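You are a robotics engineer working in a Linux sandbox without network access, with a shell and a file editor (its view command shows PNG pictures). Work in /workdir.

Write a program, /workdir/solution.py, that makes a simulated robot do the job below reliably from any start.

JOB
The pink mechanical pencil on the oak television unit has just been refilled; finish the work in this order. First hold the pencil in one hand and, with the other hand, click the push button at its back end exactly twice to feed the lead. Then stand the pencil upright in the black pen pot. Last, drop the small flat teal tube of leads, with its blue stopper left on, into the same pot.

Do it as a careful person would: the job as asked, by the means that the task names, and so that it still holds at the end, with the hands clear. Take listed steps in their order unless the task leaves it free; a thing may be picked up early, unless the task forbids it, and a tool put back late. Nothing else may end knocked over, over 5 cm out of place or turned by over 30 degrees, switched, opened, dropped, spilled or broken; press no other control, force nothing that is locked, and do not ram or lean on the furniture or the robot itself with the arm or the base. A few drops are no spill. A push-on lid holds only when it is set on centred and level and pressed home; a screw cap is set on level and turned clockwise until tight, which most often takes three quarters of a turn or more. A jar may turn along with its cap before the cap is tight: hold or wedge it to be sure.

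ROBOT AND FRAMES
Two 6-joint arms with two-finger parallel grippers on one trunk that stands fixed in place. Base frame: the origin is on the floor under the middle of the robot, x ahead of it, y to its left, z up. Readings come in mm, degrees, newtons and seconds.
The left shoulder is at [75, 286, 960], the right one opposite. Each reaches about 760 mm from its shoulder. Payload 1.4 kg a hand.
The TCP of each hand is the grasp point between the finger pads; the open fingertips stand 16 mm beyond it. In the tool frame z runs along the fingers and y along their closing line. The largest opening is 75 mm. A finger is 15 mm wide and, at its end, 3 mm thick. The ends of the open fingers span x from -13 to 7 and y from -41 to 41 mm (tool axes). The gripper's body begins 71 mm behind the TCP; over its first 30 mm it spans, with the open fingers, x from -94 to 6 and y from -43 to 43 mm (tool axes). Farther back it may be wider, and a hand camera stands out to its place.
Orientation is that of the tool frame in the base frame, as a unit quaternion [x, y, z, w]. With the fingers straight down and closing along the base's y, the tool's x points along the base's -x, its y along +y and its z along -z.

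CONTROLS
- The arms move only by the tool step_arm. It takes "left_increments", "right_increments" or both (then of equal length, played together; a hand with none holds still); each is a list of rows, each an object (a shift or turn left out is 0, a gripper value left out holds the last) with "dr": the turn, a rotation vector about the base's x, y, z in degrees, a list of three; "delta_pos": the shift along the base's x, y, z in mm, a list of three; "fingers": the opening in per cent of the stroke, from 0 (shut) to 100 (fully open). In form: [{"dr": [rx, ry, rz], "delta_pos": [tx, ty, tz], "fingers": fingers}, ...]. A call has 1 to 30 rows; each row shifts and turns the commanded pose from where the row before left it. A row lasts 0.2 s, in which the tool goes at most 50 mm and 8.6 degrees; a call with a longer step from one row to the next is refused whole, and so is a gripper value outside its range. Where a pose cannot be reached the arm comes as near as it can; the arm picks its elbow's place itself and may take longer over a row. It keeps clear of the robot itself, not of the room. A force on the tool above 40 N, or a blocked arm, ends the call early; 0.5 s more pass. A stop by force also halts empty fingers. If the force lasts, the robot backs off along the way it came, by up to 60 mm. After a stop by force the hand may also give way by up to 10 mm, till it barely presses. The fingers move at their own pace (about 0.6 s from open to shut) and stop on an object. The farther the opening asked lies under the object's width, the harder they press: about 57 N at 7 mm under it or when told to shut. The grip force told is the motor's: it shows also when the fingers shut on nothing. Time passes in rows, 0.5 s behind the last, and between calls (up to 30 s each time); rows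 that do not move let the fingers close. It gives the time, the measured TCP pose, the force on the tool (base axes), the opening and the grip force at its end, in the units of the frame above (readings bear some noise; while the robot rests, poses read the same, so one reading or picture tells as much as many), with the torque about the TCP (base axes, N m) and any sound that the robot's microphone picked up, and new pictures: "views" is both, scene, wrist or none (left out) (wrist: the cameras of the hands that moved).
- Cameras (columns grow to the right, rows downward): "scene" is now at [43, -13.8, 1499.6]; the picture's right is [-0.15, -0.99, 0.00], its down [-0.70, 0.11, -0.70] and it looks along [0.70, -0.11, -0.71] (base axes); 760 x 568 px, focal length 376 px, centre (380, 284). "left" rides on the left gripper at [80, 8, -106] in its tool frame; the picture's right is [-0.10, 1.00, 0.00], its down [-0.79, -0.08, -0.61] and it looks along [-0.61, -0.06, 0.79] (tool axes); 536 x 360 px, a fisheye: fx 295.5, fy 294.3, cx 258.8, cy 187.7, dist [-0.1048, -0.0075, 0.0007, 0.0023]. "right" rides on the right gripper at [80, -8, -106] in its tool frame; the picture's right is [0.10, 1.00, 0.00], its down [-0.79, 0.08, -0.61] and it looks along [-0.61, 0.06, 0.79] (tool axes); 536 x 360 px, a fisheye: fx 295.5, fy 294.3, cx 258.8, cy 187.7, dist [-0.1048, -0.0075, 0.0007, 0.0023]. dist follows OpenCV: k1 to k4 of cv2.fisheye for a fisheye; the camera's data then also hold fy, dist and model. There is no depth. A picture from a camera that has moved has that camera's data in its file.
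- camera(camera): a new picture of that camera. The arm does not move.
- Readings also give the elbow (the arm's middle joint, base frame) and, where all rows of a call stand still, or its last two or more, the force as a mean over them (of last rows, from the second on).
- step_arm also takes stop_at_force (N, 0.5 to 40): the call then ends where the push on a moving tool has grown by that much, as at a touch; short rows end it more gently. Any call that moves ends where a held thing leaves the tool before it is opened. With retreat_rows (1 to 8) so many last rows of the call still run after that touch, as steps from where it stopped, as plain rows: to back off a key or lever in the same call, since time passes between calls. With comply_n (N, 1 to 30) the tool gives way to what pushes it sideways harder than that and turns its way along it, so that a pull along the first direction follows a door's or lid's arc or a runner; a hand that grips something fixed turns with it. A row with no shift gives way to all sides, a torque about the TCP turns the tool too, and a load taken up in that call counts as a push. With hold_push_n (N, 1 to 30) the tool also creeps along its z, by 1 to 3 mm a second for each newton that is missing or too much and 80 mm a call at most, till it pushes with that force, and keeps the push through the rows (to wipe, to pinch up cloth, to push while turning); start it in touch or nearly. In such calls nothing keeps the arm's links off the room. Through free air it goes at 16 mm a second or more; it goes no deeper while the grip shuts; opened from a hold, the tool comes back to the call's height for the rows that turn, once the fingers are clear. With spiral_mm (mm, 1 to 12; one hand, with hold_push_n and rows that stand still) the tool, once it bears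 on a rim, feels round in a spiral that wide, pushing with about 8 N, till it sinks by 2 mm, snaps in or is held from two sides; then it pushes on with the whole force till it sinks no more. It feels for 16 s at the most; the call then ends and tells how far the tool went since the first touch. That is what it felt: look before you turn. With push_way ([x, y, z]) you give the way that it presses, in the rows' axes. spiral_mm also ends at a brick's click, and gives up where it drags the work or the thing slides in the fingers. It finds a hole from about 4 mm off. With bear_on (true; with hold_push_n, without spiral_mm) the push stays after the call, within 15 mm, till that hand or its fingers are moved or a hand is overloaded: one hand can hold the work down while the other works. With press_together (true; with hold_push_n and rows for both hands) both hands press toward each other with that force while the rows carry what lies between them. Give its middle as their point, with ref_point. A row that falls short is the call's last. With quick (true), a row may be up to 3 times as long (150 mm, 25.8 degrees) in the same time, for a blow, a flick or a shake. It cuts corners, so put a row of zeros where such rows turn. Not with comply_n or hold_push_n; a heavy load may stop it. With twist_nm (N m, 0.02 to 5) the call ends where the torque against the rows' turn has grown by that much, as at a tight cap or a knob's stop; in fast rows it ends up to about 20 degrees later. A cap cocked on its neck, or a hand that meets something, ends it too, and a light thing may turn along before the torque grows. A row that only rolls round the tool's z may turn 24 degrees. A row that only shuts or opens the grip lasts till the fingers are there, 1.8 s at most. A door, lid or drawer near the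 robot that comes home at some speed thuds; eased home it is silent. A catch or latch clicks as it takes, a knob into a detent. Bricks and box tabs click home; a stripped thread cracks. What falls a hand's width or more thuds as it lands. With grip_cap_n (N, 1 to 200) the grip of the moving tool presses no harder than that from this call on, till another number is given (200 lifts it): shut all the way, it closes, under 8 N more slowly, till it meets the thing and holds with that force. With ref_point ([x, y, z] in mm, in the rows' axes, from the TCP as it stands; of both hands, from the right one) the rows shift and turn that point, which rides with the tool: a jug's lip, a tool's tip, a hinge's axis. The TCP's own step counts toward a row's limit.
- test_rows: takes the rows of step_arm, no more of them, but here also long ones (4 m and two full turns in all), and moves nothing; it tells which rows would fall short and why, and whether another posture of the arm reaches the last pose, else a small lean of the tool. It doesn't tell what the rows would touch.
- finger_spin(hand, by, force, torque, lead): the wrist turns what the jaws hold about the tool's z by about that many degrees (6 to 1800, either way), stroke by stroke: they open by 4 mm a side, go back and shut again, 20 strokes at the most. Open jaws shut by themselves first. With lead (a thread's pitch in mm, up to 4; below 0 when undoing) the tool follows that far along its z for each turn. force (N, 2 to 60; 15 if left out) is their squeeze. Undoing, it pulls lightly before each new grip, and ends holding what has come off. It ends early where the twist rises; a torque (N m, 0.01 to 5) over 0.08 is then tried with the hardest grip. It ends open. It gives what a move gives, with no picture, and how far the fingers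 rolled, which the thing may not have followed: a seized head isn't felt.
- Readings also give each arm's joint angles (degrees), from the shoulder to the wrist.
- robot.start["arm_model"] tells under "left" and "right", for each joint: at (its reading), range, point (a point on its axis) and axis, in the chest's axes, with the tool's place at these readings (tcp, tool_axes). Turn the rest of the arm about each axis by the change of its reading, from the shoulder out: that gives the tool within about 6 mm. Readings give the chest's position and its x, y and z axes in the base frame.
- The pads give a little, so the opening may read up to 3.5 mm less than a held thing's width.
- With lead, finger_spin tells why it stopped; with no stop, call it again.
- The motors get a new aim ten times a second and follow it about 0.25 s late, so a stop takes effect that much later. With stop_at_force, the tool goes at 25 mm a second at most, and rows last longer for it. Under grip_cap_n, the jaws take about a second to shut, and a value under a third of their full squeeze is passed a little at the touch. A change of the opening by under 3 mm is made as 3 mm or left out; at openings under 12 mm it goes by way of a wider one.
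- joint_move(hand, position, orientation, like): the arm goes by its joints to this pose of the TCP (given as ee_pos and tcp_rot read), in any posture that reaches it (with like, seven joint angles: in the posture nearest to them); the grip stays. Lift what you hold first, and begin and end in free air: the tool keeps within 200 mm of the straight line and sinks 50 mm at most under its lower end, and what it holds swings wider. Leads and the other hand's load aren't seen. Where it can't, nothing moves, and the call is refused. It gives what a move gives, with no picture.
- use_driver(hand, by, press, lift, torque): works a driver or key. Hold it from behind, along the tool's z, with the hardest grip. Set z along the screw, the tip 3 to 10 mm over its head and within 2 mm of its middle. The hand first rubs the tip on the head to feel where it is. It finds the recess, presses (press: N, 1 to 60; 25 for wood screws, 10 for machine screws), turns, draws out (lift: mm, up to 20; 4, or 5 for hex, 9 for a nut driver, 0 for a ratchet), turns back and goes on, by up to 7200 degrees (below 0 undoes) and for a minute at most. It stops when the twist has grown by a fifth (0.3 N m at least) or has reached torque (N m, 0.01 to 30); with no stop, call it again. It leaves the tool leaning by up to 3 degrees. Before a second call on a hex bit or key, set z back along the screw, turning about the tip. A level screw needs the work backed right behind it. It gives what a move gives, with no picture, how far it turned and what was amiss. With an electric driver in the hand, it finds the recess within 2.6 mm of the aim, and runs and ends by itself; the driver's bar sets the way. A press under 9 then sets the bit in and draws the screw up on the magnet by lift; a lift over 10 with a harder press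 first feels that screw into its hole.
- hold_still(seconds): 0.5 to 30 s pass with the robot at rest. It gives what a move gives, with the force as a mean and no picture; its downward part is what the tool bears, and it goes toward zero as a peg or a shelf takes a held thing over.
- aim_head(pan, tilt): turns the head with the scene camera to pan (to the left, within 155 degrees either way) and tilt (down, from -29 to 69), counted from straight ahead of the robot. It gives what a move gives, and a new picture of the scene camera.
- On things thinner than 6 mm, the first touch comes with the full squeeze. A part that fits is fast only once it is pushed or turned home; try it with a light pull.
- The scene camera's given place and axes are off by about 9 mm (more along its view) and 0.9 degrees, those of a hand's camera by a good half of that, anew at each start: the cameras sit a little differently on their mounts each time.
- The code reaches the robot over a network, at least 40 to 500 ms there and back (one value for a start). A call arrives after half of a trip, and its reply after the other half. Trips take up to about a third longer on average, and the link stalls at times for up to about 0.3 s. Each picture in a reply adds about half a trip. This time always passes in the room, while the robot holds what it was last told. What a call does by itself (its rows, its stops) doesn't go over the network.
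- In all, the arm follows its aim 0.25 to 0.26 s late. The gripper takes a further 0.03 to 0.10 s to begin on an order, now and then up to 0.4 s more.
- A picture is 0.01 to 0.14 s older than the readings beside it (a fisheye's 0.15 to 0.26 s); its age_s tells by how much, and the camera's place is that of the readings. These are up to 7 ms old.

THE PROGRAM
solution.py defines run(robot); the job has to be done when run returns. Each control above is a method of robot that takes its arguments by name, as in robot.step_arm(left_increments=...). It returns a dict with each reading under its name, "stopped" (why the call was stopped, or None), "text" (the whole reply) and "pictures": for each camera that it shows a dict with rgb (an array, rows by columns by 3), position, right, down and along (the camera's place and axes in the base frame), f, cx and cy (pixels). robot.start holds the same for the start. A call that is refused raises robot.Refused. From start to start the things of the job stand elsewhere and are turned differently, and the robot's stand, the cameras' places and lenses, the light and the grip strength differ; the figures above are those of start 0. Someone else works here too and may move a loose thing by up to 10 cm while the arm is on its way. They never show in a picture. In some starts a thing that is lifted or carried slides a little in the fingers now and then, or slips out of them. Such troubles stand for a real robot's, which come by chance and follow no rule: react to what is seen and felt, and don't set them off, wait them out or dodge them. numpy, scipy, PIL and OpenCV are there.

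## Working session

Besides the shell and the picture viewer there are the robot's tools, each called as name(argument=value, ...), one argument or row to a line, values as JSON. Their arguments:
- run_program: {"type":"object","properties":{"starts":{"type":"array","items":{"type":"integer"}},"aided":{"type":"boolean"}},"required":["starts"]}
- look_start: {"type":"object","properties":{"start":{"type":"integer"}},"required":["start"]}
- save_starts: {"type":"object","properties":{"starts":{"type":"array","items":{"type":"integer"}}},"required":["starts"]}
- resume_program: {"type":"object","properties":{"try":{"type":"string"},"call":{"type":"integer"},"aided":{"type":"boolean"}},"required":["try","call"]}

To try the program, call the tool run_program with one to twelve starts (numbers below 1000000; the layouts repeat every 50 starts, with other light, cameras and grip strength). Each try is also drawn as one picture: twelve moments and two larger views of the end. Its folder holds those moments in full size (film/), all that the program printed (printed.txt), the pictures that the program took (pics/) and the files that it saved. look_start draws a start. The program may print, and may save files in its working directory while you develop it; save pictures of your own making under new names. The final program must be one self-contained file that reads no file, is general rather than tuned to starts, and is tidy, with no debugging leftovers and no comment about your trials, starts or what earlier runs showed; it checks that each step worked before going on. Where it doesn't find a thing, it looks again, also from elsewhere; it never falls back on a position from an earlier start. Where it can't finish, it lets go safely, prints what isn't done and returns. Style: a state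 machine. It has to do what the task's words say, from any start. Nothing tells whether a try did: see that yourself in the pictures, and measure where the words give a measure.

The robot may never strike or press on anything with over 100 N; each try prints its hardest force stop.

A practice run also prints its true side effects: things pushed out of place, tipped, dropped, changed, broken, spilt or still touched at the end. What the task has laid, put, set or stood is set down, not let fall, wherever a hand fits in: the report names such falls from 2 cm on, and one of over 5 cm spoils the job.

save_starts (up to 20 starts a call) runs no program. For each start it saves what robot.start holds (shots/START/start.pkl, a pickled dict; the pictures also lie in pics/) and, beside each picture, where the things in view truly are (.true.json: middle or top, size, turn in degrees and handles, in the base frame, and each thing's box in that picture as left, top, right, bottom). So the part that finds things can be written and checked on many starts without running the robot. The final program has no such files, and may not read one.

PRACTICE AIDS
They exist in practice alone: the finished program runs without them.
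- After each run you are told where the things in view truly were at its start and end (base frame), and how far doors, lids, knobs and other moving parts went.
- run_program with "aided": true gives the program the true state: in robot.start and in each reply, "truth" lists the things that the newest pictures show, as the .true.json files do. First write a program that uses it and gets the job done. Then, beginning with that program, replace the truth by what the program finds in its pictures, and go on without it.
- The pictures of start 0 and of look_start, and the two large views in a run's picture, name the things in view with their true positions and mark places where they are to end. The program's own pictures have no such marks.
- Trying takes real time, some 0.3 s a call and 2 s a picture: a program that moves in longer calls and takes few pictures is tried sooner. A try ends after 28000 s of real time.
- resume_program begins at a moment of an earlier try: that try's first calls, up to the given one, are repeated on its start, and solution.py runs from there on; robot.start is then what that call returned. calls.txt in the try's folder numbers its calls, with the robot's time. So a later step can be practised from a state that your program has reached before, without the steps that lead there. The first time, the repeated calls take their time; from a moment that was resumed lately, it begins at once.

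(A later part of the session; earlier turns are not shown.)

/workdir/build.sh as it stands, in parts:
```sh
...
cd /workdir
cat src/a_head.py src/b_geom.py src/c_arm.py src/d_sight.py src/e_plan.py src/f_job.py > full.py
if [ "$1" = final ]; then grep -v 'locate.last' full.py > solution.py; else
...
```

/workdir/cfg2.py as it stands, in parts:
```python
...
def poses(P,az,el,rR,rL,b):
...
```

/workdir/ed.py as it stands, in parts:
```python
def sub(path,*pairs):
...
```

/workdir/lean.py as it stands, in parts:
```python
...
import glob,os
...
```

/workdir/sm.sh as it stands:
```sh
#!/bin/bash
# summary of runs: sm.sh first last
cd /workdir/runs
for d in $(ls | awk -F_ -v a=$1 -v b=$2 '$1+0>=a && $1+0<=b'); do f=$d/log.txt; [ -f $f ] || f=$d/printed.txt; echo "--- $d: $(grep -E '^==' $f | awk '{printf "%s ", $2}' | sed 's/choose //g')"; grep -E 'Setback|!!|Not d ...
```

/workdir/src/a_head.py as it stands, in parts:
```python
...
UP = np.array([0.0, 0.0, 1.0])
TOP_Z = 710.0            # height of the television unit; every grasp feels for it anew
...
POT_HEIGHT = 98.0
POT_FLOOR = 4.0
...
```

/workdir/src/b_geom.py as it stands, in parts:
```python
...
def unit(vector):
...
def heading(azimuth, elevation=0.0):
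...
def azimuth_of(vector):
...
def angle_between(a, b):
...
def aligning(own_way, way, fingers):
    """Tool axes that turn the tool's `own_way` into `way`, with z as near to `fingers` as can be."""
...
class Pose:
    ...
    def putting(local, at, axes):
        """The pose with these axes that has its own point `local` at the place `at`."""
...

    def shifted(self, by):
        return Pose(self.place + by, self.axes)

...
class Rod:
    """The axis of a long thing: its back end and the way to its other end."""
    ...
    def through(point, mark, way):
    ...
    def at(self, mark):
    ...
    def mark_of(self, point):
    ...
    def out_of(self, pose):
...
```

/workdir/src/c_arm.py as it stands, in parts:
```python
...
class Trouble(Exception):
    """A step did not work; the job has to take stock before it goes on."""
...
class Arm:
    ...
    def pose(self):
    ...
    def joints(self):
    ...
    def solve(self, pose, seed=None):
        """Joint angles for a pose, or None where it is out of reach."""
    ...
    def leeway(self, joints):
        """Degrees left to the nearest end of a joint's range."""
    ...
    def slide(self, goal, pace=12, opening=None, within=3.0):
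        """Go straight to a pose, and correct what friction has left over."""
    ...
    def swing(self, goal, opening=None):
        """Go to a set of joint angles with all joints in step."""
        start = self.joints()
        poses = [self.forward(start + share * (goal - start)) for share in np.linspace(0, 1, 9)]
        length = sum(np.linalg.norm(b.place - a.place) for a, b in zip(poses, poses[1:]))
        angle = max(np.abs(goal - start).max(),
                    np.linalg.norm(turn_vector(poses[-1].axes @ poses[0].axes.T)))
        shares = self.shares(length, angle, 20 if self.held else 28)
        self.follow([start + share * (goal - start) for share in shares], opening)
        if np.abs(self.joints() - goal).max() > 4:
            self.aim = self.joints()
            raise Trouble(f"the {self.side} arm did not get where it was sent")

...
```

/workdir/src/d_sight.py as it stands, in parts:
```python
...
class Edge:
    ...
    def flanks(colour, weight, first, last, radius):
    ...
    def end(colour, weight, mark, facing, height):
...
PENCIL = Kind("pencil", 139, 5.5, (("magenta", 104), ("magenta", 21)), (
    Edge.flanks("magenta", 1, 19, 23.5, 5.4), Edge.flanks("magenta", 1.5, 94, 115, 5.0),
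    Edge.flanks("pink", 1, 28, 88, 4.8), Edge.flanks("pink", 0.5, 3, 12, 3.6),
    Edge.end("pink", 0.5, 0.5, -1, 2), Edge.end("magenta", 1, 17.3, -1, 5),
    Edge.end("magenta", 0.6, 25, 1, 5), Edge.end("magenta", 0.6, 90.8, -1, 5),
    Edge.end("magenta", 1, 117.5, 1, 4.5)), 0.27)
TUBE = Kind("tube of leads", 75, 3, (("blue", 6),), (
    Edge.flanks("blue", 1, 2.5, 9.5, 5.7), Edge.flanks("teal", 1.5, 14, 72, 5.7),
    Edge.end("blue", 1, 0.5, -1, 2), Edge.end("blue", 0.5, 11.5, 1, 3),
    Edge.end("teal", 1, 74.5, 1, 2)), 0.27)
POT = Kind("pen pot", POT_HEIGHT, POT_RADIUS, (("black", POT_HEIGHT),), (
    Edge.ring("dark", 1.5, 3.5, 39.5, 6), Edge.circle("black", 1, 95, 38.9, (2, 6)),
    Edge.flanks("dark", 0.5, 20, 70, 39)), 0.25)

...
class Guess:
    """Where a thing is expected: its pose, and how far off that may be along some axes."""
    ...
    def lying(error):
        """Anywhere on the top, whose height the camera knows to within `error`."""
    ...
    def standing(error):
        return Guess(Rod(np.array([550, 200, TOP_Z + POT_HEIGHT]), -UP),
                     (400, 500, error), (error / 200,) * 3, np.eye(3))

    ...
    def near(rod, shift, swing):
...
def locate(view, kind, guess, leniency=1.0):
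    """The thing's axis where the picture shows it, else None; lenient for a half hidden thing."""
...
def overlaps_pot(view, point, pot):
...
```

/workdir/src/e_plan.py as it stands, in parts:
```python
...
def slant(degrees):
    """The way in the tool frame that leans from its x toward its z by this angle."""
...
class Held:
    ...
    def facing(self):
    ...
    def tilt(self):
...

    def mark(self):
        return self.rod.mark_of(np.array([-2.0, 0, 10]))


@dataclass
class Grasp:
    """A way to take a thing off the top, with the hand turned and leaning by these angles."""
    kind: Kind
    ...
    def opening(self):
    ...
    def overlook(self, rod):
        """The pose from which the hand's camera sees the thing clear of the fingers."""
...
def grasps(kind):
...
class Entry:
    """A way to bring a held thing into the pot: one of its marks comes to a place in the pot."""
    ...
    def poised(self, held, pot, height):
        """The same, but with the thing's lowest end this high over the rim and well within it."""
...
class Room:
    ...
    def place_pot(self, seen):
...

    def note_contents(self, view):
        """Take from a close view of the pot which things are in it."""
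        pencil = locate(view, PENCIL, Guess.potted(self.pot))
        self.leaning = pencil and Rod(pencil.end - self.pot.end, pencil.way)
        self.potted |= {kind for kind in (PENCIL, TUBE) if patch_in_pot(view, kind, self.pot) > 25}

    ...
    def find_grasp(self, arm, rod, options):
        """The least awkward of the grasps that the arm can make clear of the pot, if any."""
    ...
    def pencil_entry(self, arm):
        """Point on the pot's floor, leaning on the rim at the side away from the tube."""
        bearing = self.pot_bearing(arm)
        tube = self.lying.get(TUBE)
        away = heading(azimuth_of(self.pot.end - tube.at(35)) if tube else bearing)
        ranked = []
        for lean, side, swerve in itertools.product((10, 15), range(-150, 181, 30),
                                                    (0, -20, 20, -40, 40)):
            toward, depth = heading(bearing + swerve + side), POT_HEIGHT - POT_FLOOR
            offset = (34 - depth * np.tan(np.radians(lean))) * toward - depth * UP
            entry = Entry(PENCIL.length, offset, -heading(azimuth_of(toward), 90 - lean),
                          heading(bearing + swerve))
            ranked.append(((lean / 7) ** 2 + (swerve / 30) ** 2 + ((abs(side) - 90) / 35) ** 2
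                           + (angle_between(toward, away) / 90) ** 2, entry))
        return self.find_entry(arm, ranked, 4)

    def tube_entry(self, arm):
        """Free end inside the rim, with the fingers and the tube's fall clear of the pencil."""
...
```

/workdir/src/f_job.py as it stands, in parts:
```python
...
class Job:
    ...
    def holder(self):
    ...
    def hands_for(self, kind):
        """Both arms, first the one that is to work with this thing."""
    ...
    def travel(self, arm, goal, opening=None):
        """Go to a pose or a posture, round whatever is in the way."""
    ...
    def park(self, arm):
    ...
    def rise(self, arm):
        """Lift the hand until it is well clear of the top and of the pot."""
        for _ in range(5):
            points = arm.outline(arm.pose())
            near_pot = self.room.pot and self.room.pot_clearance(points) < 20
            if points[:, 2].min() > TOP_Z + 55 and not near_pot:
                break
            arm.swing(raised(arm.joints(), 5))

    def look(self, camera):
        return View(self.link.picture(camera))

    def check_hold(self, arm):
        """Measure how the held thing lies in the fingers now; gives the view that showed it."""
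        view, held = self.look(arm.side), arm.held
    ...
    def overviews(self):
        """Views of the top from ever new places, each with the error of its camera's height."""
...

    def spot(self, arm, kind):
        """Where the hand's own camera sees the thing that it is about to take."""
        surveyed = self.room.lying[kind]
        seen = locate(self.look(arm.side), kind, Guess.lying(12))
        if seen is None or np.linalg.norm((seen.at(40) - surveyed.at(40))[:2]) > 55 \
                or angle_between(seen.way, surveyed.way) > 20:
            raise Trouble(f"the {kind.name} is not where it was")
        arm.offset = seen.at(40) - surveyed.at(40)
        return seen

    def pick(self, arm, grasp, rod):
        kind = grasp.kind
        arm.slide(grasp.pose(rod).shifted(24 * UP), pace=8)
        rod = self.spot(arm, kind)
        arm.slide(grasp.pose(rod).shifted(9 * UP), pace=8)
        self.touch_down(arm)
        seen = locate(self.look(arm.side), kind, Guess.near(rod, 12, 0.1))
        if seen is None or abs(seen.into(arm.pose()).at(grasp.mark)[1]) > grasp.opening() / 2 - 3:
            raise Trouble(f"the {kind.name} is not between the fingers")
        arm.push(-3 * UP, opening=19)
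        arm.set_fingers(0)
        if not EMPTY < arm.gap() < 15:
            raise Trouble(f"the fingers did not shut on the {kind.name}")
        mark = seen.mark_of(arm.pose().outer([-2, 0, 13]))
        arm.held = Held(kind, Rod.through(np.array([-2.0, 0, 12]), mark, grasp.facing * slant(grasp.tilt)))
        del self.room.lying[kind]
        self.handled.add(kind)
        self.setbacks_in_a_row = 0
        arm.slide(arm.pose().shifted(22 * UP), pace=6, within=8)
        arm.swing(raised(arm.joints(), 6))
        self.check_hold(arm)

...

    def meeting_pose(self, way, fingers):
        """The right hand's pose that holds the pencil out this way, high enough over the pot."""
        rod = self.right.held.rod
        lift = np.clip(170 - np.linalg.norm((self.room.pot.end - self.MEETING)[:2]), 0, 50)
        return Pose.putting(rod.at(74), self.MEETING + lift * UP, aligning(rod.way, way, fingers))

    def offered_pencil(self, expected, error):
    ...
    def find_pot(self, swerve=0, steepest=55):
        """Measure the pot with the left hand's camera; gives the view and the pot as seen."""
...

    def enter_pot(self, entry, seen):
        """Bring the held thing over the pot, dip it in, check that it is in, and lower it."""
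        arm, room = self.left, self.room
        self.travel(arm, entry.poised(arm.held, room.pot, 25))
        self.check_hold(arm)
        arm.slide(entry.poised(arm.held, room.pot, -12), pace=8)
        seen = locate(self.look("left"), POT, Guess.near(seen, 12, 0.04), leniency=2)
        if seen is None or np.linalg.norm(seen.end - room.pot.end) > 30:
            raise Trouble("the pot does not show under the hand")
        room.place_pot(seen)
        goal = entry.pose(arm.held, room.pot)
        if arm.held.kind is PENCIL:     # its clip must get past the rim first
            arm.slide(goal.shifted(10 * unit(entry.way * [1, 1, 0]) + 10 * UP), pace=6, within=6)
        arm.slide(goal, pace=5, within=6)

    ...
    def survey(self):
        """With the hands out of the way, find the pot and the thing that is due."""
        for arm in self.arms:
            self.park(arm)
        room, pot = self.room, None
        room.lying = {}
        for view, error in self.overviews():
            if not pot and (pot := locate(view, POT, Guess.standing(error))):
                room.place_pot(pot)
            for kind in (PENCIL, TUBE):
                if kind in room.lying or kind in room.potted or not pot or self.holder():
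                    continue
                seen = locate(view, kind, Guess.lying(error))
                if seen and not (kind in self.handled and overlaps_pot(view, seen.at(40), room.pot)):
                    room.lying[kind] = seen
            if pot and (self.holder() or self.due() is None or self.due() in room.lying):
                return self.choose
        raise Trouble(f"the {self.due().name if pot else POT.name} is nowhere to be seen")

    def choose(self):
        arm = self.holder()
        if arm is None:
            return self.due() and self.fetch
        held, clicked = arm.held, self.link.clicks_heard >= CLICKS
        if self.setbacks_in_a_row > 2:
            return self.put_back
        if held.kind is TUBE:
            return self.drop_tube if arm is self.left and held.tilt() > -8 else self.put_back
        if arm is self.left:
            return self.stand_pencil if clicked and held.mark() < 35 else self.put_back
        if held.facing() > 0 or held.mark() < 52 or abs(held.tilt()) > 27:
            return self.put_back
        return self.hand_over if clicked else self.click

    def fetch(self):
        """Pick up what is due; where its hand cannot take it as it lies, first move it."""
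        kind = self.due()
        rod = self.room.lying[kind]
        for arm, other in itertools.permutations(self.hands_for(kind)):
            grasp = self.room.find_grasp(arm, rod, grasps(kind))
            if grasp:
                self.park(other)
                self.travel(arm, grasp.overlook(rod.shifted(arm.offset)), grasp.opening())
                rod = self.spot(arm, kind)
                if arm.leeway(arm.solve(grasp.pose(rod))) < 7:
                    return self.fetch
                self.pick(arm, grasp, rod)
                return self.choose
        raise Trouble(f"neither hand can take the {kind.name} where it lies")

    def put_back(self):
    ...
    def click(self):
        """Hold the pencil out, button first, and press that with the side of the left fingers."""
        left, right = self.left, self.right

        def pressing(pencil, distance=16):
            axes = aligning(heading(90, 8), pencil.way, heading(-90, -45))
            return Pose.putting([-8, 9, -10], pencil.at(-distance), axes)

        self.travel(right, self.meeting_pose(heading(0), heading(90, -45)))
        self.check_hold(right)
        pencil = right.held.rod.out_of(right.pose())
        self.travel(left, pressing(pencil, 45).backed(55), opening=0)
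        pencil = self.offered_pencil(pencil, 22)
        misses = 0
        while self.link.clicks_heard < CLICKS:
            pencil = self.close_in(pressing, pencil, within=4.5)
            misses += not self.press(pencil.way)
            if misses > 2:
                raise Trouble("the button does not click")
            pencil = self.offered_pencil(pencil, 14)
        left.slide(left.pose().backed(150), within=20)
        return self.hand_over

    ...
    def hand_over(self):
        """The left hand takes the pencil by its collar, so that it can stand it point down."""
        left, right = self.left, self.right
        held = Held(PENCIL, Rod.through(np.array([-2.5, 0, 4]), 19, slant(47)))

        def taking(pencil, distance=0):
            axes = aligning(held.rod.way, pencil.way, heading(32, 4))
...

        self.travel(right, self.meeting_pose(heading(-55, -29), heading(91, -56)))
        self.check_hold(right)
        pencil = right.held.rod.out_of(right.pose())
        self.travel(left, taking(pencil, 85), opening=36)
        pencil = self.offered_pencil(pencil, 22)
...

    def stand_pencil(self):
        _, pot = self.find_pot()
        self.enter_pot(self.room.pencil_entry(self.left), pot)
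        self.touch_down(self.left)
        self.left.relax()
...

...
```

```bash
cd /workdir; python3 - <<'P'
from ed import sub
sub('d_sight.py',("""        return Guess(Rod(np.array([550, 200, TOP_Z + POT_HEIGHT]), -UP),
                     (400, 500, error)""","""        return Guess(Rod(np.array([570, 200, TOP_Z + POT_HEIGHT]), -UP),
                     (120, 160, error)"""),("Edge.flanks(\"dark\", 0.5, 20, 70, 39)), 0.25)","Edge.flanks(\"dark\", 0.5, 20, 70, 39)), 0.3)"))
sub('b_geom.py',("    def shifted(self, by):\n        return Rod(","""    def agrees(self, other, distance):
        \"\"\"Whether the other rod points the same way and lies within this distance, from above.\"\"\"
        apart = np.linalg.norm((self.at(40) - other.at(40))[:2])
        return apart < distance and angle_between(self.way, other.way) < 15

    def shifted(self, by):
        return Rod("""))
sub('c_arm.py',("        if np.abs(self.joints() - goal).max() > 4:\n","        if np.linalg.norm(self.pose().place - poses[-1].place) > 30:\n"))
sub('e_plan.py',("""        for lean, side, swerve in itertools.product((10, 15), range(-150, 181, 30),
                                                    (0, -20, 20, -40, 40)):
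            toward, depth = heading(bearing + swerve + side), POT_HEIGHT - POT_FLOOR
            offset = (34 - depth * np.tan(np.radians(lean))) * toward - depth * UP
            entry = Entry(PENCIL.length, offset, -heading(azimuth_of(toward), 90 - lean),
                          heading(bearing + swerve))
            ranked.append(((lean / 7) ** 2 + (swerve / 30) ** 2 + ((abs(side) - 90) / 35) ** 2
                           + (angle_between(toward, away) / 90) ** 2, entry))
""","""        for side, swerve, hover in itertools.product(range(-150, 181, 30), (0, -20, 20, -40, 40),
                                                     (0, 7, 14)):
            fingers, toward = heading(bearing + swerve), heading(bearing + swerve + side)
            rise = UP + 0.18 * toward + 0.05 * fingers     # or its clip rolls it round the rim
            offset = 34 * toward - (POT_HEIGHT - POT_FLOOR - hover) * rise
            ranked.append(((swerve / 30) ** 2 + ((abs(side) - 90) / 35) ** 2 + hover / 7
                           + (angle_between(toward, away) / 90) ** 2,
                           Entry(PENCIL.length, offset, -unit(rise), fingers)))
"""),
("""    def mark(self):
        return self.rod.mark_of(np.array([-2.0, 0, 10]))
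""","""    def mark(self):
        return self.rod.mark_of(np.array([-2.0, 0, 10]))

    def offers_button(self):
        \"\"\"Whether a pencil held like this leaves the other hand room at its back end.\"\"\"
        return self.facing() < 0 and self.mark() > 52 and abs(self.tilt()) < 27
"""))
sub('f_job.py',
("""    def spot(self, arm, kind):
        \"\"\"Where the hand's own camera sees the thing that it is about to take.\"\"\"
        surveyed = self.room.lying[kind]
        seen = locate(self.look(arm.side), kind, Guess.lying(12))
        if seen is None or np.linalg.norm((seen.at(40) - surveyed.at(40))[:2]) > 55 \\
                or angle_between(seen.way, surveyed.way) > 20:
            raise Trouble(f"the {kind.name} is not where it was")
        arm.offset = seen.at(40) - surveyed.at(40)
        return seen
""","""    def watch_pot(self):
        \"\"\"Note where the pot stands now, unless an arm hides it; someone may have moved it.\"\"\"
        if seen := locate(self.look("scene"), POT, Guess.standing(3)):
            self.room.place_pot(seen)

    def spot(self, arm, kind):
        \"\"\"Where the hand's own camera sees the thing that it is about to take.\"\"\"
        seen = locate(self.look(arm.side), kind, Guess.lying(12))
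        if seen is None:
            raise Trouble(f"the {kind.name} does not show under the hand")
        if seen.agrees(self.room.lying[kind], 55):
            arm.offset = seen.at(40) - self.room.lying[kind].at(40)
        self.room.lying[kind] = seen.shifted(-arm.offset)
        return seen

    def plan_pick(self, kind):
        \"\"\"The arm that is to take the thing, the other arm, and the grasp.\"\"\"
        for arm, other in itertools.permutations(self.hands_for(kind)):
            if grasp := self.room.find_grasp(arm, self.room.lying[kind], grasps(kind)):
                return arm, other, grasp
        raise Trouble(f"neither hand can take the {kind.name} where it lies")
"""),
("""    def pick(self, arm, grasp, rod):
        kind = grasp.kind
        arm.slide(grasp.pose(rod).shifted(24 * UP), pace=8)
        rod = self.spot(arm, kind)
""","""    def pick(self, arm, grasp, expected):
        kind = grasp.kind
        arm.slide(grasp.pose(expected).shifted(24 * UP), pace=8)
        rod = self.spot(arm, kind)
        if not rod.agrees(expected, 25):
            raise Trouble(f"the {kind.name} is not where it was")
"""),
("""        arm.held = Held(kind, Rod.through(np.array([-2.0, 0, 12]), mark, grasp.facing * slant(grasp.tilt)))
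""","""        way = grasp.facing * slant(grasp.tilt)
        arm.held = Held(kind, Rod.through(np.array([-2.0, 0, 12]), mark, way))
"""),
("""    def meeting_pose(self, way, fingers):
        \"\"\"The right hand's pose that holds the pencil out this way, high enough over the pot.\"\"\"
        rod = self.right.held.rod
        lift = np.clip(170 - np.linalg.norm((self.room.pot.end - self.MEETING)[:2]), 0, 50)
        return Pose.putting(rod.at(74), self.MEETING + lift * UP, aligning(rod.way, way, fingers))
""","""    def hold_out(self, way, fingers):
        \"\"\"The right hand holds the pencil out this way, high enough over the pot; gives its axis.\"\"\"
        arm, held = self.right, self.right.held
        self.watch_pot()
        lift = np.clip(170 - np.linalg.norm((self.room.pot.end - self.MEETING)[:2]), 0, 50)
        self.travel(arm, Pose.putting(held.rod.at(74), self.MEETING + lift * UP,
                                      aligning(held.rod.way, way, fingers)))
        self.check_hold(arm)
        pencil = held.rod.out_of(arm.pose())
        if not held.offers_button() or angle_between(pencil.way, way) > 15:
            raise Trouble("the pencil has slid in the right hand")
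        return pencil
"""),
("""    def enter_pot(self, entry, seen):
        \"\"\"Bring the held thing over the pot, dip it in, check that it is in, and lower it.\"\"\"
        arm, room = self.left, self.room
        self.travel(arm, entry.poised(arm.held, room.pot, 25))
        self.check_hold(arm)
        arm.slide(entry.poised(arm.held, room.pot, -12), pace=8)
        seen = locate(self.look("left"), POT, Guess.near(seen, 12, 0.04), leniency=2)
""","""    def enter_pot(self, plan_entry):
        \"\"\"Bring the held thing over the pot, dip it in, check that it is in, and lower it.\"\"\"
        arm, room = self.left, self.room
        _, seen = self.find_pot()
        self.travel(arm, plan_entry(arm).poised(arm.held, room.pot, 25))
        self.check_hold(arm)
        entry = plan_entry(arm)         # anew, as the thing may have slid on the way
        self.travel(arm, entry.poised(arm.held, room.pot, 25))
        arm.slide(entry.poised(arm.held, room.pot, -12), pace=8)
        seen = locate(self.look("left"), POT, Guess.near(seen, 12, 0.04), leniency=2.5)
"""),
("""        for view, error in self.overviews():
            if not pot and (pot := locate(view, POT, Guess.standing(error))):
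                room.place_pot(pot)
            for kind in (PENCIL, TUBE):
                if kind in room.lying or kind in room.potted or not pot or self.holder():
                    continue
                seen = locate(view, kind, Guess.lying(error))
                if seen and not (kind in self.handled and overlaps_pot(view, seen.at(40), room.pot)):
                    room.lying[kind] = seen
""","""        for number, (view, error) in enumerate(self.overviews()):
            if not pot and (pot := locate(view, POT, Guess.standing(error))):
                room.place_pot(pot)
            if pot and number >= self.setbacks_in_a_row // 2:      # a view may have misled
                room.note_lying(view, error, self.handled)
"""),
("""        if held.facing() > 0 or held.mark() < 52 or abs(held.tilt()) > 27:
""","""        if not held.offers_button():
"""),
("""        rod = self.room.lying[kind]
        for arm, other in itertools.permutations(self.hands_for(kind)):
            grasp = self.room.find_grasp(arm, rod, grasps(kind))
            if grasp:
                self.park(other)
                self.travel(arm, grasp.overlook(rod.shifted(arm.offset)), grasp.opening())
                rod = self.spot(arm, kind)
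                if arm.leeway(arm.solve(grasp.pose(rod))) < 7:
                    return self.fetch
                self.pick(arm, grasp, rod)
                return self.choose
        raise Trouble(f"neither hand can take the {kind.name} where it lies")
""","""        for _ in range(5):
            arm, other, grasp = self.plan_pick(kind)
            expected = self.room.lying[kind].shifted(arm.offset)
            self.park(other)
            self.travel(arm, grasp.overlook(expected), grasp.opening())
            self.watch_pot()
            seen = self.spot(arm, kind)
            if seen.agrees(expected, 40) and self.room.find_grasp(arm, self.room.lying[kind], [grasp]):
                self.pick(arm, grasp, seen)
                return self.choose
        raise Trouble(f"the hand does not come to rest over the {kind.name}")
"""),
("""        self.travel(right, self.meeting_pose(heading(0), heading(90, -45)))
        self.check_hold(right)
        pencil = right.held.rod.out_of(right.pose())
""","""        pencil = self.hold_out(heading(0), heading(90, -45))
"""),
("""        left, right = self.left, self.right

        def pressing""","""        left = self.left

        def pressing"""),
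("""        self.travel(right, self.meeting_pose(heading(-55, -29), heading(91, -56)))
        self.check_hold(right)
        pencil = right.held.rod.out_of(right.pose())
""","""        pencil = self.hold_out(heading(-55, -29), heading(91, -56))
"""),
("""        _, pot = self.find_pot()
        self.enter_pot(self.room.pencil_entry(self.left), pot)
""","""        self.enter_pot(self.room.pencil_entry)
"""),
("""        _, pot = self.find_pot()
        self.enter_pot(self.room.tube_entry(self.left), pot)
""","""        self.enter_pot(self.room.tube_entry)
"""))
sub('e_plan.py',("    def note_contents(self, view):","""    def note_lying(self, view, error, handled):
        \"\"\"Take from a view of the top the things that are not known yet.\"\"\"
        known = {*self.lying, *self.potted, *(arm.held.kind for arm in self.arms if arm.held)}
        for kind in (PENCIL, TUBE):
            seen = kind not in known and locate(view, kind, Guess.lying(error))
            if seen and not (kind in handled and overlaps_pot(view, seen.at(40), self.pot)):
                self.lying[kind] = seen

    def note_contents(self, view):"""))
P
./build.sh; cat t10.py | head -40
```

```text
1284 full.py
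from lg import *
import glob,os
np.set_printoptions(precision=1,suppress=True)
D=[]
for run in sorted(os.path.basename(d) for a in ('012','013','016') for d in glob.glob(f'/workdir/runs/{a}*')):
    L=load(run); prev=None
    for i,e in enumerate(L):
        if e['state'] in('stand_pencil','drop_tube'):
            F={n:(g,l,r) for n,g,l,r in e['fits']}; T=e['truth']; P=Pose(*e['tool']); n='pencil' if e['state']=='stand_pencil' else 'tube of leads'
            if 'pen pot' not in F: continue
            dip=F['pen pot'][1]>1.5
            if not dip:
                prev=Rod(*F[n][2]).into(P); lookpot=F['pen pot'][2]
            if lookpot is None: continue
            held=prev.out_of(P); err=held.at(78)-T['mechanical pencil']['centre'] if n=='pencil' else held.at(39.5)-T['lead tube']['centre']
            g=F['pen pot'][0]
            D.append((run,i,n,dip,View(e['pic']),Guess(Rod(g[0],g[1]),g[2],g[3],g[4]),np.array(T['pen pot']['centre'])+49*UP+err,turn(UP,azimuth_of(P.axes[:,2])),lookpot[0]))
def circle(colour,weight,mark,radius,steps,k):
    angles=np.radians(np.arange(7.5,360,15)); spokes=np.column_stack([0*angles,np.sin(angles),np.cos(angles)])
    return Edge.across(colour,weight,radius*spokes+[mark,0,0],unit(spokes+np.outer(np.cos(angles),[k,0,0])),steps)
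def ring(weight,r,w,k):
    return Edge('dark',weight,circle('dark',1,3.5,r,(0,0),k).inside,circle('dark',1,3.5,r,(-w,w),k).outside)
def ev(name,edges):
    K=Kind('pen pot',98,40,POT.beacons,edges,0.01); R={}
    for run,i,n,dip,v,g,t,A,lp in D:
        r=locate(v,K,g); R.setdefault((n[:4],dip),[]).append([*((r.end-t)@A),locate.last[0].max()*100])
    print(name)
    for k,a in R.items(): a=np.array(a); print('  ',k,len(a),'mean',a.mean(0),'sd',a.std(0),'max',np.abs(a[:,:3]).max(0),'min',a[:,3].min().round())
for n in ('pencil','tube of leads'):
    a=np.array([(lp-t)@A for run,i,m,dip,v,g,t,A,lp in D if dip and m==n]); print('lookout estimate at dip',n,a.mean(0),a.std(0),np.abs(a).max(0))
base=Edge.circle("black",1,95,38.9,(2,6))
ev('now',POT.edges)
ev('k2',(ring(1.5,39.5,6,2),base,Edge.flanks("dark",0.5,20,70,39)))
ev('k2 flanks',(ring(1.5,39.5,6,2),base,Edge.flanks("dark",0.8,12,70,39)))
```

run_program(
  starts=[312,314,316,104,317,319,320,321],
  aided=true,
)

```text
start 312: the program ran to its end; ended at 249 s after 124 calls; force stops 0; side effects: none; picture: runs/028_start312/film.png
truly, at the start (base frame, mm): mechanical pencil middle [500.0, -61.0, 716.0], turned 0.0 degrees; pen pot middle [604.0, 278.0, 759.0], turned -4.0 degrees; lead tube middle [500.0, 114.0, 713.0], turned 0.0 degrees
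truly, at the end (base frame, mm): mechanical pencil middle [610.0, 287.0, 764.0], turned -131.0 degrees; pink pencil button middle [575.0, 302.0, 820.0], slid to -0.0 (shut 0.0, open 3.0); pen pot middle [607.0, 281.0, 759.0], turned -8.0 degrees; lead tube middle [608.0, 272.0, 738.0], turned -92.0 degrees; pencil cap middle [573.0, 303.0, 823.0], turned -131.0 degrees; lead tube cap middle [579.0, 273.0, 720.0], turned -92.0 degrees; pen middle [500.0, 850.0, 715.0], turned -90.0 degrees; top grey drawer middle [471.0, 740.0, 549.0], slid to 0.0 (shut 0.0, open 400.0)
truly, parts that move: top grey drawer slides from 0 (shut) to 400 (open) mm: 0 at the start, 0 to 0 on the way, 0 at the end; pink pencil button slides from 0 (shut) to 3 (open) mm: -0 at the start, -0 to 3 on the way, -0 at the end; wood door turns from 0 (shut) to 100 (open) degrees: 0 at the start, 0 to 0 on the way, 0 at the end
The job is done.
END t 248.5 clicks 2

start 314: the program ran to its end; ended at 248 s after 121 calls; force stops 0; side effects: none; picture: runs/028_start314/film.png
truly, at the start (base frame, mm): mechanical pencil middle [500.0, -111.0, 716.0], turned 0.0 degrees; pen pot middle [595.0, 171.0, 759.0], turned -76.0 degrees; lead tube middle [500.0, 64.0, 713.0], turned 0.0 degrees
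truly, at the end (base frame, mm): mechanical pencil middle [603.0, 198.0, 774.0], turned 172.0 degrees; pink pencil button middle [603.0, 210.0, 841.0], slid to -0.0 (shut 0.0, open 3.0); pen pot middle [597.0, 173.0, 759.0], turned -77.0 degrees; lead tube middle [595.0, 176.0, 731.0], turned 88.0 degrees; pen middle [400.0, 800.0, 715.0], turned -90.0 degrees; pen middle [500.0, 800.0, 715.0], turned -90.0 degrees; top grey drawer middle [471.0, 690.0, 549.0], slid to 0.0 (shut 0.0, open 400.0); lead tube cap middle [626.0, 175.0, 744.0], turned 88.0 degrees
truly, parts that move: top grey drawer slides from 0 (shut) to 400 (open) mm: 0 at the start, 0 to 0 on the way, 0 at the end; pink pencil button slides from 0 (shut) to 3 (open) mm: -0 at the start, -0 to 3 on the way, -0 at the end; wood door turns from 0 (shut) to 100 (open) degrees: 0 at the start, 0 to 0 on the way, 0 at the end
The job is done.
END t 247.8 clicks 2

start 316: the program ran to its end; ended at 264 s after 121 calls; force stops 0; side effects: none; picture: runs/028_start316/film.png
truly, at the start (base frame, mm): mechanical pencil middle [500.0, -111.0, 716.0], turned 0.0 degrees; pen pot middle [624.0, 244.0, 759.0], turned -65.0 degrees; lead tube middle [500.0, 64.0, 713.0], turned 0.0 degrees
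truly, at the end (base frame, mm): mechanical pencil middle [630.0, 269.0, 774.0], turned -174.0 degrees; pink pencil button middle [633.0, 279.0, 841.0], slid to -0.0 (shut 0.0, open 3.0); pen pot middle [624.0, 244.0, 759.0], turned -65.0 degrees; lead tube middle [626.0, 244.0, 733.0], turned -96.0 degrees; pen middle [400.0, 800.0, 715.0], turned -90.0 degrees; lead tube cap middle [595.0, 247.0, 719.0], turned -96.0 degrees; pen middle [500.0, 800.0, 715.0], turned -90.0 degrees; top grey drawer middle [471.0, 690.0, 549.0], slid to 0.0 (shut 0.0, open 400.0)
truly, parts that move: top grey drawer slides from 0 (shut) to 400 (open) mm: 0 at the start, 0 to 0 on the way, 0 at the end; pink pencil button slides from 0 (shut) to 3 (open) mm: -0 at the start, -0 to 3 on the way, -0 at the end; wood door turns from 0 (shut) to 100 (open) degrees: 0 at the start, 0 to 0 on the way, 0 at the end
The job is done.
END t 264.2 clicks 2

start 104: the program ran to its end; ended at 573 s after 261 calls; force stops 0; side effects: none; picture: runs/028_start104/film.png
truly, at the start (base frame, mm): mechanical pencil middle [550.0, -61.0, 716.0], turned 0.0 degrees; pen pot middle [682.0, 286.0, 759.0], turned 52.0 degrees; lead tube middle [550.0, 114.0, 713.0], turned 0.0 degrees
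truly, at the end (base frame, mm): mechanical pencil middle [673.0, 310.0, 774.0], turned 170.0 degrees; pink pencil button middle [675.0, 322.0, 841.0], slid to -0.0 (shut 0.0, open 3.0); pen pot middle [682.0, 286.0, 759.0], turned 52.0 degrees; lead tube middle [683.0, 287.0, 734.0], turned -62.0 degrees; lead tube cap middle [656.0, 273.0, 719.0], turned -62.0 degrees; top grey drawer middle [521.0, 740.0, 549.0], slid to 0.0 (shut 0.0, open 400.0); pen middle [550.0, 850.0, 715.0], turned -90.0 degrees
truly, parts that move: top grey drawer slides from 0 (shut) to 400 (open) mm: 0 at the start, 0 to 0 on the way, 0 at the end; pink pencil button slides from 0 (shut) to 3 (open) mm: -0 at the start, -0 to 3 on the way, -0 at the end; wood door turns from 0 (shut) to 100 (open) degrees: 0 at the start, 0 to 0 on the way, 0 at the end
Setback: the fingers did not shut on the tube of leads.
Setback: the fingers did not shut on the tube of leads.
Setback: the fingers did not shut on the tube of leads.
Setback: the fingers did not shut on the tube of leads.
Setback: the fingers did not shut on the tube of leads.
The job is done.
END t 572.7 clicks 2

start 317: the program ran to its end; ended at 258 s after 126 calls; force stops 0; side effects: none; picture: runs/028_start317/film.png
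truly, at the start (base frame, mm): mechanical pencil middle [550.0, -161.0, 716.0], turned 0.0 degrees; pen pot middle [601.0, 105.0, 759.0], turned -2.0 degrees; lead tube middle [550.0, 14.0, 713.0], turned 0.0 degrees
truly, at the end (base frame, mm): mechanical pencil middle [605.0, 109.0, 764.0], turned -87.0 degrees; pink pencil button middle [630.0, 82.0, 821.0], slid to -0.0 (shut 0.0, open 3.0); pen pot middle [602.0, 105.0, 759.0], turned -2.0 degrees; lead tube middle [601.0, 108.0, 732.0], turned 163.0 degrees; pen middle [450.0, 750.0, 715.0], turned -90.0 degrees; pen middle [550.0, 750.0, 715.0], turned -90.0 degrees; top grey drawer middle [521.0, 640.0, 549.0], slid to 0.0 (shut 0.0, open 400.0); fine pencil lead middle [406.0, 108.0, 710.0], turned -30.0 degrees
truly, parts that move: top grey drawer slides from 0 (shut) to 400 (open) mm: 0 at the start, 0 to 0 on the way, 0 at the end; pink pencil button slides from 0 (shut) to 3 (open) mm: -0 at the start, -0 to 3 on the way, -0 at the end; wood door turns from 0 (shut) to 100 (open) degrees: 0 at the start, 0 to 0 on the way, 0 at the end
The job is done.
END t 258.3 clicks 2

start 319: the program ran to its end; ended at 592 s after 289 calls; force stops 0; side effects: none; picture: runs/028_start319/film.png
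truly, at the start (base frame, mm): mechanical pencil middle [550.0, -61.0, 716.0], turned 0.0 degrees; pen pot middle [645.0, 209.0, 759.0], turned 137.0 degrees; lead tube middle [550.0, 115.0, 713.0], turned 0.0 degrees
truly, at the end (base frame, mm): mechanical pencil middle [652.0, 235.0, 774.0], turned 173.0 degrees; pink pencil button middle [656.0, 247.0, 840.0], slid to -0.0 (shut 0.0, open 3.0); pen pot middle [648.0, 210.0, 759.0], turned 137.0 degrees; top grey drawer middle [521.0, 740.0, 549.0], slid to 0.0 (shut 0.0, open 400.0)
truly, parts that move: top grey drawer slides from 0 (shut) to 400 (open) mm: 0 at the start, 0 to 0 on the way, 0 at the end; pink pencil button slides from 0 (shut) to 3 (open) mm: -0 at the start, -0 to 3 on the way, -0 at the end; wood door turns from 0 (shut) to 100 (open) degrees: 0 at the start, 0 to 0 on the way, 0 at the end
Setback: the tube of leads is nowhere to be seen.
Setback: the tube of leads is nowhere to be seen.
Setback: the tube of leads is nowhere to be seen.
Setback: the tube of leads is nowhere to be seen.
Setback: the tube of leads is nowhere to be seen.
Setback: the tube of leads is nowhere to be seen.
Setback: the tube of leads is nowhere to be seen.
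Not done: the tube of leads is not in the pot.
END t 591.2 clicks 2

start 320: the program ran to its end; ended at 288 s after 149 calls; force stops 0; side effects: none; picture: runs/028_start320/film.png
truly, at the start (base frame, mm): mechanical pencil middle [550.0, -61.0, 716.0], turned 0.0 degrees; pen pot middle [682.0, 339.0, 759.0], turned -122.0 degrees; lead tube middle [550.0, 114.0, 713.0], turned 0.0 degrees
truly, at the end (base frame, mm): mechanical pencil middle [688.0, 339.0, 764.0], turned -142.0 degrees; pink pencil button middle [671.0, 374.0, 819.0], slid to -0.0 (shut 0.0, open 3.0); pen pot middle [686.0, 339.0, 759.0], turned -122.0 degrees; lead tube middle [688.0, 321.0, 747.0], turned -46.0 degrees; lead tube cap middle [664.0, 319.0, 722.0], turned -46.0 degrees; pen middle [550.0, 850.0, 715.0], turned -90.0 degrees; top grey drawer middle [521.0, 740.0, 549.0], slid to 0.0 (shut 0.0, open 400.0)
truly, parts that move: top grey drawer slides from 0 (shut) to 400 (open) mm: 0 at the start, 0 to 0 on the way, 0 at the end; pink pencil button slides from 0 (shut) to 3 (open) mm: -0 at the start, -0 to 3 on the way, -0 at the end; wood door turns from 0 (shut) to 100 (open) degrees: 0 at the start, 0 to 0 on the way, 0 at the end
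Setback: the fingers did not shut on the tube of leads.
The job is done.
END t 288.4 clicks 2

start 321: the program ran to its end; ended at 248 s after 123 calls; force stops 0; side effects: none; picture: runs/028_start321/film.png
truly, at the start (base frame, mm): mechanical pencil middle [500.0, -161.0, 716.0], turned 0.0 degrees; pen pot middle [619.0, 160.0, 759.0], turned -30.0 degrees; lead tube middle [500.0, 14.0, 713.0], turned 0.0 degrees
truly, at the end (base frame, mm): mechanical pencil middle [621.0, 185.0, 773.0], turned -179.0 degrees; pink pencil button middle [618.0, 198.0, 840.0], slid to -0.0 (shut 0.0, open 3.0); pen pot middle [621.0, 160.0, 759.0], turned -30.0 degrees; lead tube middle [622.0, 157.0, 732.0], turned -105.0 degrees; pen middle [400.0, 750.0, 715.0], turned -90.0 degrees; pen middle [500.0, 750.0, 715.0], turned -90.0 degrees; top grey drawer middle [471.0, 640.0, 549.0], slid to 0.0 (shut 0.0, open 400.0); lead tube cap middle [592.0, 165.0, 719.0], turned -105.0 degrees; eraser middle [550.0, 880.0, 716.0], turned -75.0 degrees
truly, parts that move: top grey drawer slides from 0 (shut) to 400 (open) mm: 0 at the start, 0 to 0 on the way, 0 at the end; pink pencil button slides from 0 (shut) to 3 (open) mm: -0 at the start, -0 to 3 on the way, -0 at the end; wood door turns from 0 (shut) to 100 (open) degrees: 0 at the start, 0 to 0 on the way, 0 at the end
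The job is done.
END t 247.8 clicks 2
```

```bash
cd /workdir; ./sm.sh 28 28 | grep -v '^END\|^TRUTH' | cut -c1-200; python3 lean.py 028; for d in runs/028*; do echo $d $(grep 'scene pen pot' $d/log.txt | sed -E 's/.*pen pot \[ ?([0-9]+).*(NONE|err.*)/\1 \2/; s/\.[0-9]?//g; s/err//; s/ +/ /g'); done
```

```text
--- 028_start104: survey fetch click hand_over stand_pencil check_pot survey fetch recover survey fetch recover survey fetch recover survey fetch recover survey fetch recover survey fetch drop_tube ch
Setback: the fingers did not shut on the tube of leads.
Setback: the fingers did not shut on the tube of leads.
Setback: the fingers did not shut on the tube of leads.
Setback: the fingers did not shut on the tube of leads.
Setback: the fingers did not shut on the tube of leads.
--- 028_start312: survey fetch click hand_over stand_pencil check_pot survey fetch drop_tube check_pot finish 
--- 028_start314: survey fetch click hand_over stand_pencil check_pot survey fetch drop_tube check_pot finish 
--- 028_start316: survey fetch click hand_over stand_pencil check_pot survey fetch drop_tube check_pot finish 
--- 028_start317: survey fetch click hand_over stand_pencil check_pot survey fetch drop_tube check_pot finish 
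   !! heard: pop
--- 028_start319: survey fetch click hand_over stand_pencil check_pot survey fetch drop_tube check_pot survey recover survey recover survey recover survey recover survey recover survey recover survey 
Setback: the tube of leads is nowhere to be seen.
Setback: the tube of leads is nowhere to be seen.
Setback: the tube of leads is nowhere to be seen.
Setback: the tube of leads is nowhere to be seen.
Setback: the tube of leads is nowhere to be seen.
Setback: the tube of leads is nowhere to be seen.
Setback: the tube of leads is nowhere to be seen.
Not done: the tube of leads is not in the pot.
--- 028_start320: survey fetch click hand_over stand_pencil check_pot survey fetch recover survey fetch drop_tube check_pot finish 
Setback: the fingers did not shut on the tube of leads.
--- 028_start321: survey fetch click hand_over stand_pencil check_pot survey fetch drop_tube check_pot finish 
028_start104 11 btn(0,36) tip(-5,11,83) | 11 btn(-7,38) tip(-11,13,5) | 11 btn(-7,38) tip(-11,13,5) pot moved (0,0)
028_start312 10 btn(-4,51) tip(-4,25,86) | 35 btn(-38,24) tip(34,-9,5) | 35 btn(-38,24) tip(34,-8,5) pot moved (3,3)
028_start314 9 btn(4,47) tip(2,24,81) | 10 btn(6,38) tip(6,15,5) | 10 btn(6,38) tip(6,15,5) pot moved (2,2)
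028_start316 9 btn(7,45) tip(-2,26,86) | 8 btn(10,36) tip(3,17,5) | 8 btn(10,36) tip(3,17,5) pot moved (0,0)
028_start317 10 btn(23,32) tip(2,16,91) | 34 btn(33,-27) tip(-20,29,4) | 34 btn(32,-28) tip(-19,28,4) pot moved (1,0)
028_start319 10 btn(12,35) tip(0,14,87) | 10 btn(9,38) tip(2,15,5) | 11 btn(8,40) tip(1,13,5) pot moved (3,1)
028_start320 8 btn(-23,18) tip(-14,2,83) | 35 btn(-17,41) tip(9,-34,5) | 35 btn(-18,41) tip(17,-31,5) pot moved (4,0)
028_start321 10 btn(1,41) tip(-1,16,80) | 11 btn(-3,40) tip(2,14,5) | 11 btn(-3,40) tip(2,14,5) pot moved (2,0)
runs/028_start104 34 [ 4 -9 -1] 34 [ 4 -9 -2] 34 [ 5 -10 -2 ] 12 NONE 33 [ 3 -9 -1] 13 NONE 33 [ 4 -9 -1] 14 NONE 32 [ 4 -9 -1] 15 NONE 32 [ 4 -9 -1] 16 NONE 32 [ 4 -9 -1] 12 NONE 33 [ 4 -9 -1] 14 NONE
runs/028_start312 55 [ 1 -0 0 ] 50 [ 1 -0 0] 50 [ 1 -0 -0 ] 12 NONE 55 [ 1 -0 0] 21 NONE
runs/028_start314 44 [-13 1 -3 ] 46 [-13 1 -3] 46 [-13 1 -3] 12 NONE 42 [-13 1 -2] 13 NONE 14 NONE
runs/028_start316 45 [10 17 -2 ] 43 [10 17 -2] 41 [10 17 -2] 12 NONE 45 [10 16 -2] 19 NONE 26 NONE
runs/028_start317 45 [ 19 -13 -1 ] 43 [ 19 -13 -1] 44 [ 19 -13 -1] 14 NONE 41 [ 18 -13 -0] 13 NONE
runs/028_start319 35 [-19 -1 -2] 34 [-19 -1 -2] 33 [-19 -2 -2] 13 NONE 33 [-19 -1 -2] 15 NONE 32 [-19 -1 -2] 33 [-19 -1 -2] 33 [-20 -1 -2] 33 [-19 -1 -2] 33 [-19 -1 -2] 32 [-19 -1 -2] 32 [-19 -1 -2]
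runs/028_start320 38 [ 4 -6 -2] 38 [ 4 -6 -2] 38 [ 4 -6 -2] 13 NONE 36 [ 4 -6 -2] 14 NONE 36 [ 4 -6 -2] 20 NONE
runs/028_start321 44 [ 0 0 -2] 41 [ 0 0 -2] 40 [ 0 1 -3] 12 NONE 42 [ 0 1 -2] 26 NONE
```

```bash
cd /workdir; grep -B16 -A18 'heard: pop' runs/028_start317/log.txt | cut -c1-190; grep TRUTH runs/028_start317/log.txt;  grep -m1 -B16 'Setback' runs/028_start104/log.txt | cut -c1-190; grep -m1 -B12 'Setback' runs/028_start320/log.txt | cut -c1-190
```

```text
== fetch t=171.8 clicks 2
  find_grasp -> {'mark': 35, 'facing': 1, 'yaw': -48, 'tilt': 20, 'roll': -10}
  swing left at [536.9 -32.5 886.7] trail [ 0.1 -0.9  1.2] gap 50.0 q [ 44  60  45  57 109 -94]
  swing left at [522.5 -19.4 801.7] trail [ 0.8 -0.5 -0.6] gap 50.0 q [ 45  67  48  54 109 -94]
    see#25 scene pen pot [13 13 12 12 10  9] NONE
    see#26 left tube of leads [83 83 83 50 48 48] end [551.3 -36.1 718.1] way [ -2 100  -1] err [  0.6 -10.6   4.8] tool [-20.2  17.7  85.9] [ 65 -75  11]
  find_grasp -> {'mark': 35, 'facing': 1, 'yaw': -48, 'tilt': 20, 'roll': -10}
  slide left at [544.5  -0.1 756.2] trail [4.1 1.  7.3] gap 50.0 q [ 41  73  46  50 109 -95]
    see#27 left tube of leads [86 86 52 49 48 48] end [552.5 -32.9 720. ] way [ -2 100  -2] err [ 1.8 -7.4  6.2] tool [-29.6  23.   32.4] [ 67 -73  13]
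  slide left at [547.1   2.3 746.4] trail [-0.4  2.4 -6. ] gap 50.0 q [ 41  74  48  47 109 -96]
  push left at [548.4   1.9 745.3] trail [-1.7  2.8 -8.9] gap 50.0 q [ 41  74  48  46 109 -96]
  push left at [547.2   2.6 740.3] trail [-0.5  2.1 -7.9] gap 50.0 q [ 41  74  48  46 109 -96]
  push left at [546.7   2.9 735.5] trail [-0.   1.8 -7.1] gap 50.0 q [ 41  75  48  46 109 -96]
  push left at [546.9   3.2 734.2] trail [-0.2  1.5 -9.8] gap 50.0 q [ 41  75  48  45 109 -96]
    see#28 left tube of leads [87 87 87 87 87 87] end [552.  -32.1 720.3] way [ -2 100  -3] err [ 1.3 -6.6  6.3] tool [-25.4  26.6  10.7] [ 66 -74  13]
  push left at [547.5   2.8 732.7] trail [ -0.8   1.9 -11.3] gap 19.1 q [ 41  75  47  46 109 -96]
   !! heard: pop
  set_fingers left at [550.5   1.6 733.5] trail [ -3.8   3.1 -12.1] gap 10.7 q [ 41  76  47  45 109 -96]
  slide left at [548.3   3.9 750.4] trail [ 2.9 -2.5  7.8] gap 10.7 q [ 41  74  47  48 109 -96]
  swing left at [561.   -7.4 802.9] trail [ 3.2 -2.   9.8] gap 10.7 q [ 41  68  47  48 109 -96]
    see#29 left tube of leads [71 71 71 71 71 71] end [548.  -27.7 792. ] way [71 69 13] err [-0.9 -5.4 15.9] tool [-26.1   3.    3.1] [97  1 23]
== choose t=208.0 clicks 2
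== drop_tube t=208.0 clicks 2
  swing left at [569.9 -15.1 843.5] trail [ 1.4 -0.4  6.4] gap 10.7 q [ 41  65  46  49 109 -96]
  swing left at [515.  129.3 930.9] trail [0.3 1.4 1.7] gap 10.7 q [21 23 93 25 90  0]
  swing left at [512.6 130.4 898.9] trail [-0.1  1.8 -8.1] gap 10.7 q [21 27 94 24 90  0]
    see#30 left tube of leads [75 75 75 75 75 63] end [529.8 128.1 910.6] way [-62  23 -75] err [-9.8  5.2 11.1] tool [-20.6   3.8   0.1] [97  0 23]
    see#30 left pen pot [62 62 62 62 62 28] end [601.4 106.3 817.3] way [   3   -5 -100] err [ 0.8 -1.   9.4] tool [-28.    8.3 119.5] [54 -3 84]
  find_entry -> {'mark': 37.5, 'offset': array([-13. ,  -7.6,  14. ]), 'way': array([-0.1,  0.2, -1. ]), 'fingers': array([ 0.5, -0.9,  0. ])}
  swing left at [589.8  92.3 937.1] trail [ 2.8  1.3 -3.9] gap 10.7 q [ 11  34  92  -6  48 -25]
  swing left at [588.1  92.6 904. ] trail [-0.2  2.  -8.6] gap 10.7 q [ 11  38  92  -6  48 -25]
    see#31 left tube of leads [65 65 65 65 65 65] end [597.7  83.6 923.7] way [-17  31 -93] err [-7.2 16.9  9.8] tool [-23.1   3.8   3.3] [100   0   7]
  find_entry -> {'mark': 37.5, 'offset': array([-5.2, 14.1, 20. ]), 'way': array([-0.5, -0.2, -0.8]), 'fingers': array([0.9, 0.3, 0. ])}
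  swing left at [590.2  92.  939.4] trail [1.1 1.1 9.3] gap 10.7 q [ 11  34  92  -5  48 -25]
  swing left at [616.1 120.4 929.8] trail [-0.8 -1.  -5.5] gap 10.7 q [ 26  41  75  17 126  32]
TRUTH {'mechanical pencil': ([605.0, 109.0, 764.0], 34), 'pen pot': ([602.0, 105.0, 759.0], 0), 'lead tube': ([601.0, 108.0, 732.0], 65), 'lead tube cap': ([592.0, 77.0, 747.0], 65)}
== fetch t=216.8 clicks 2
  find_grasp -> {'mark': 53, 'facing': -1, 'yaw': 0, 'tilt': 10, 'roll': 0}
  swing left at [557.7 121.8 822.7] trail [-1.3 -2.6 -8.9] gap 27.9 q [ 12  63  47  68  81 103]
    see#26 scene pen pot [13 13 10  9  9  8] NONE
    see#27 left tube of leads [78 78 78 45 45 45] end [560.2  69.  708.5] way [  2 100   1] err [11.1 -5.5 -4. ] tool [ 33.3  -1.8 121.4] [-98  -3 -18]
  find_grasp -> {'mark': 53, 'facing': -1, 'yaw': 0, 'tilt': 10, 'roll': 0}
  slide left at [561.4 122.7 748.1] trail [-2.5  0.9 -7.3] gap 27.9 q [ 12  70  49  58  80 101]
    see#28 left tube of leads [83 83 83 47 46 46] end [557.8  71.  712.7] way [  2 100   1] err [ 8.7 -3.5 -0. ] tool [45.1  2.5 43.7] [-98   0 -18]
  slide left at [562.7 123.  739.1] trail [-2.1  1.6 -5.3] gap 27.9 q [ 12  71  51  55  80 101]
  push left at [563.6 123.  738.9] trail [-3.   1.6 -9.1] gap 27.9 q [ 12  71  51  55  80 101]
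  push left at [564.3 122.7 736.8] trail [ -3.7   1.9 -11. ] gap 27.9 q [ 12  71  51  55  80 101]
  push left at [564.7 122.4 734.7] trail [ -4.2   2.2 -12.9] gap 27.9 q [ 12  71  51  55  80 101]
  push left at [564.7 122.4 734.4] trail [ -4.2   2.2 -16.6] gap 27.9 q [ 12  71  51  55  80 101]
    see#29 left tube of leads [78 78 78 78 78 78] end [556.7  71.4 710.5] way [  6 100   4] err [ 9.1 -3.2 -1.1] tool [46.2  7.5 32.3] [-98  -4 -21]
  push left at [564.5 121.9 734.2] trail [ -4.    2.7 -19.4] gap 19.0 q [ 12  71  51  55  80 100]
  set_fingers left at [565.1 121.  734.7] trail [ -4.6   3.6 -19.9] gap 0.0 q [ 12  72  51  55  80 100]
Setback: the fingers did not shut on the tube of leads.
  slide left at [555.5 124.8 748.9] trail [0.7 1.1 3.9] gap 27.8 q [12 69 52 57 80 99]
    see#26 left tube of leads [88 88 88 48 48 48] end [550.7  74.2 712.9] way [  5 100   1] err [ 2.7 -0.3  0.2] tool [43.7  2.6 44.3] [-98   0 -18]
  slide left at [552.4 126.5 736. ] trail [5.1 2.6 8. ] gap 27.8 q [12 70 53 56 80 99]
  push left at [554.3 126.5 736.8] trail [3.2 2.6 3.2] gap 27.8 q [11 70 53 55 80 99]
  push left at [555.4 126.  736.6] trail [ 2.1  3.1 -0.6] gap 27.8 q [12 70 53 55 80 99]
  push left at [556.9 125.7 736.3] trail [ 0.6  3.4 -4.3] gap 27.8 q [12 70 53 54 80 99]
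  push left at [558.  125.5 734.7] trail [-0.5  3.6 -6.7] gap 27.8 q [11 70 53 54 80 99]
  push left at [559.  125.6 734.2] trail [ -1.5   3.5 -10.2] gap 27.8 q [11 70 53 54 80 99]
  push left at [559.  125.4 734. ] trail [ -1.5   3.7 -14. ] gap 27.8 q [11 70 53 54 80 99]
    see#27 left tube of leads [89 89 89 89 89 89] end [550.5  74.3 711.8] way [  5 100   2] err [ 2.6 -0.3 -0.6] tool [46.8  6.5 30.9] [-98  -1 -19]
  push left at [559.7 124.4 734.1] trail [ -2.2   4.7 -17.1] gap 19.1 q [12 71 53 54 80 99]
  set_fingers left at [560.4 123.8 734. ] trail [ -2.9   5.3 -17. ] gap 0.0 q [11 71 53 54 79 99]
Setback: the fingers did not shut on the tube of leads.
```

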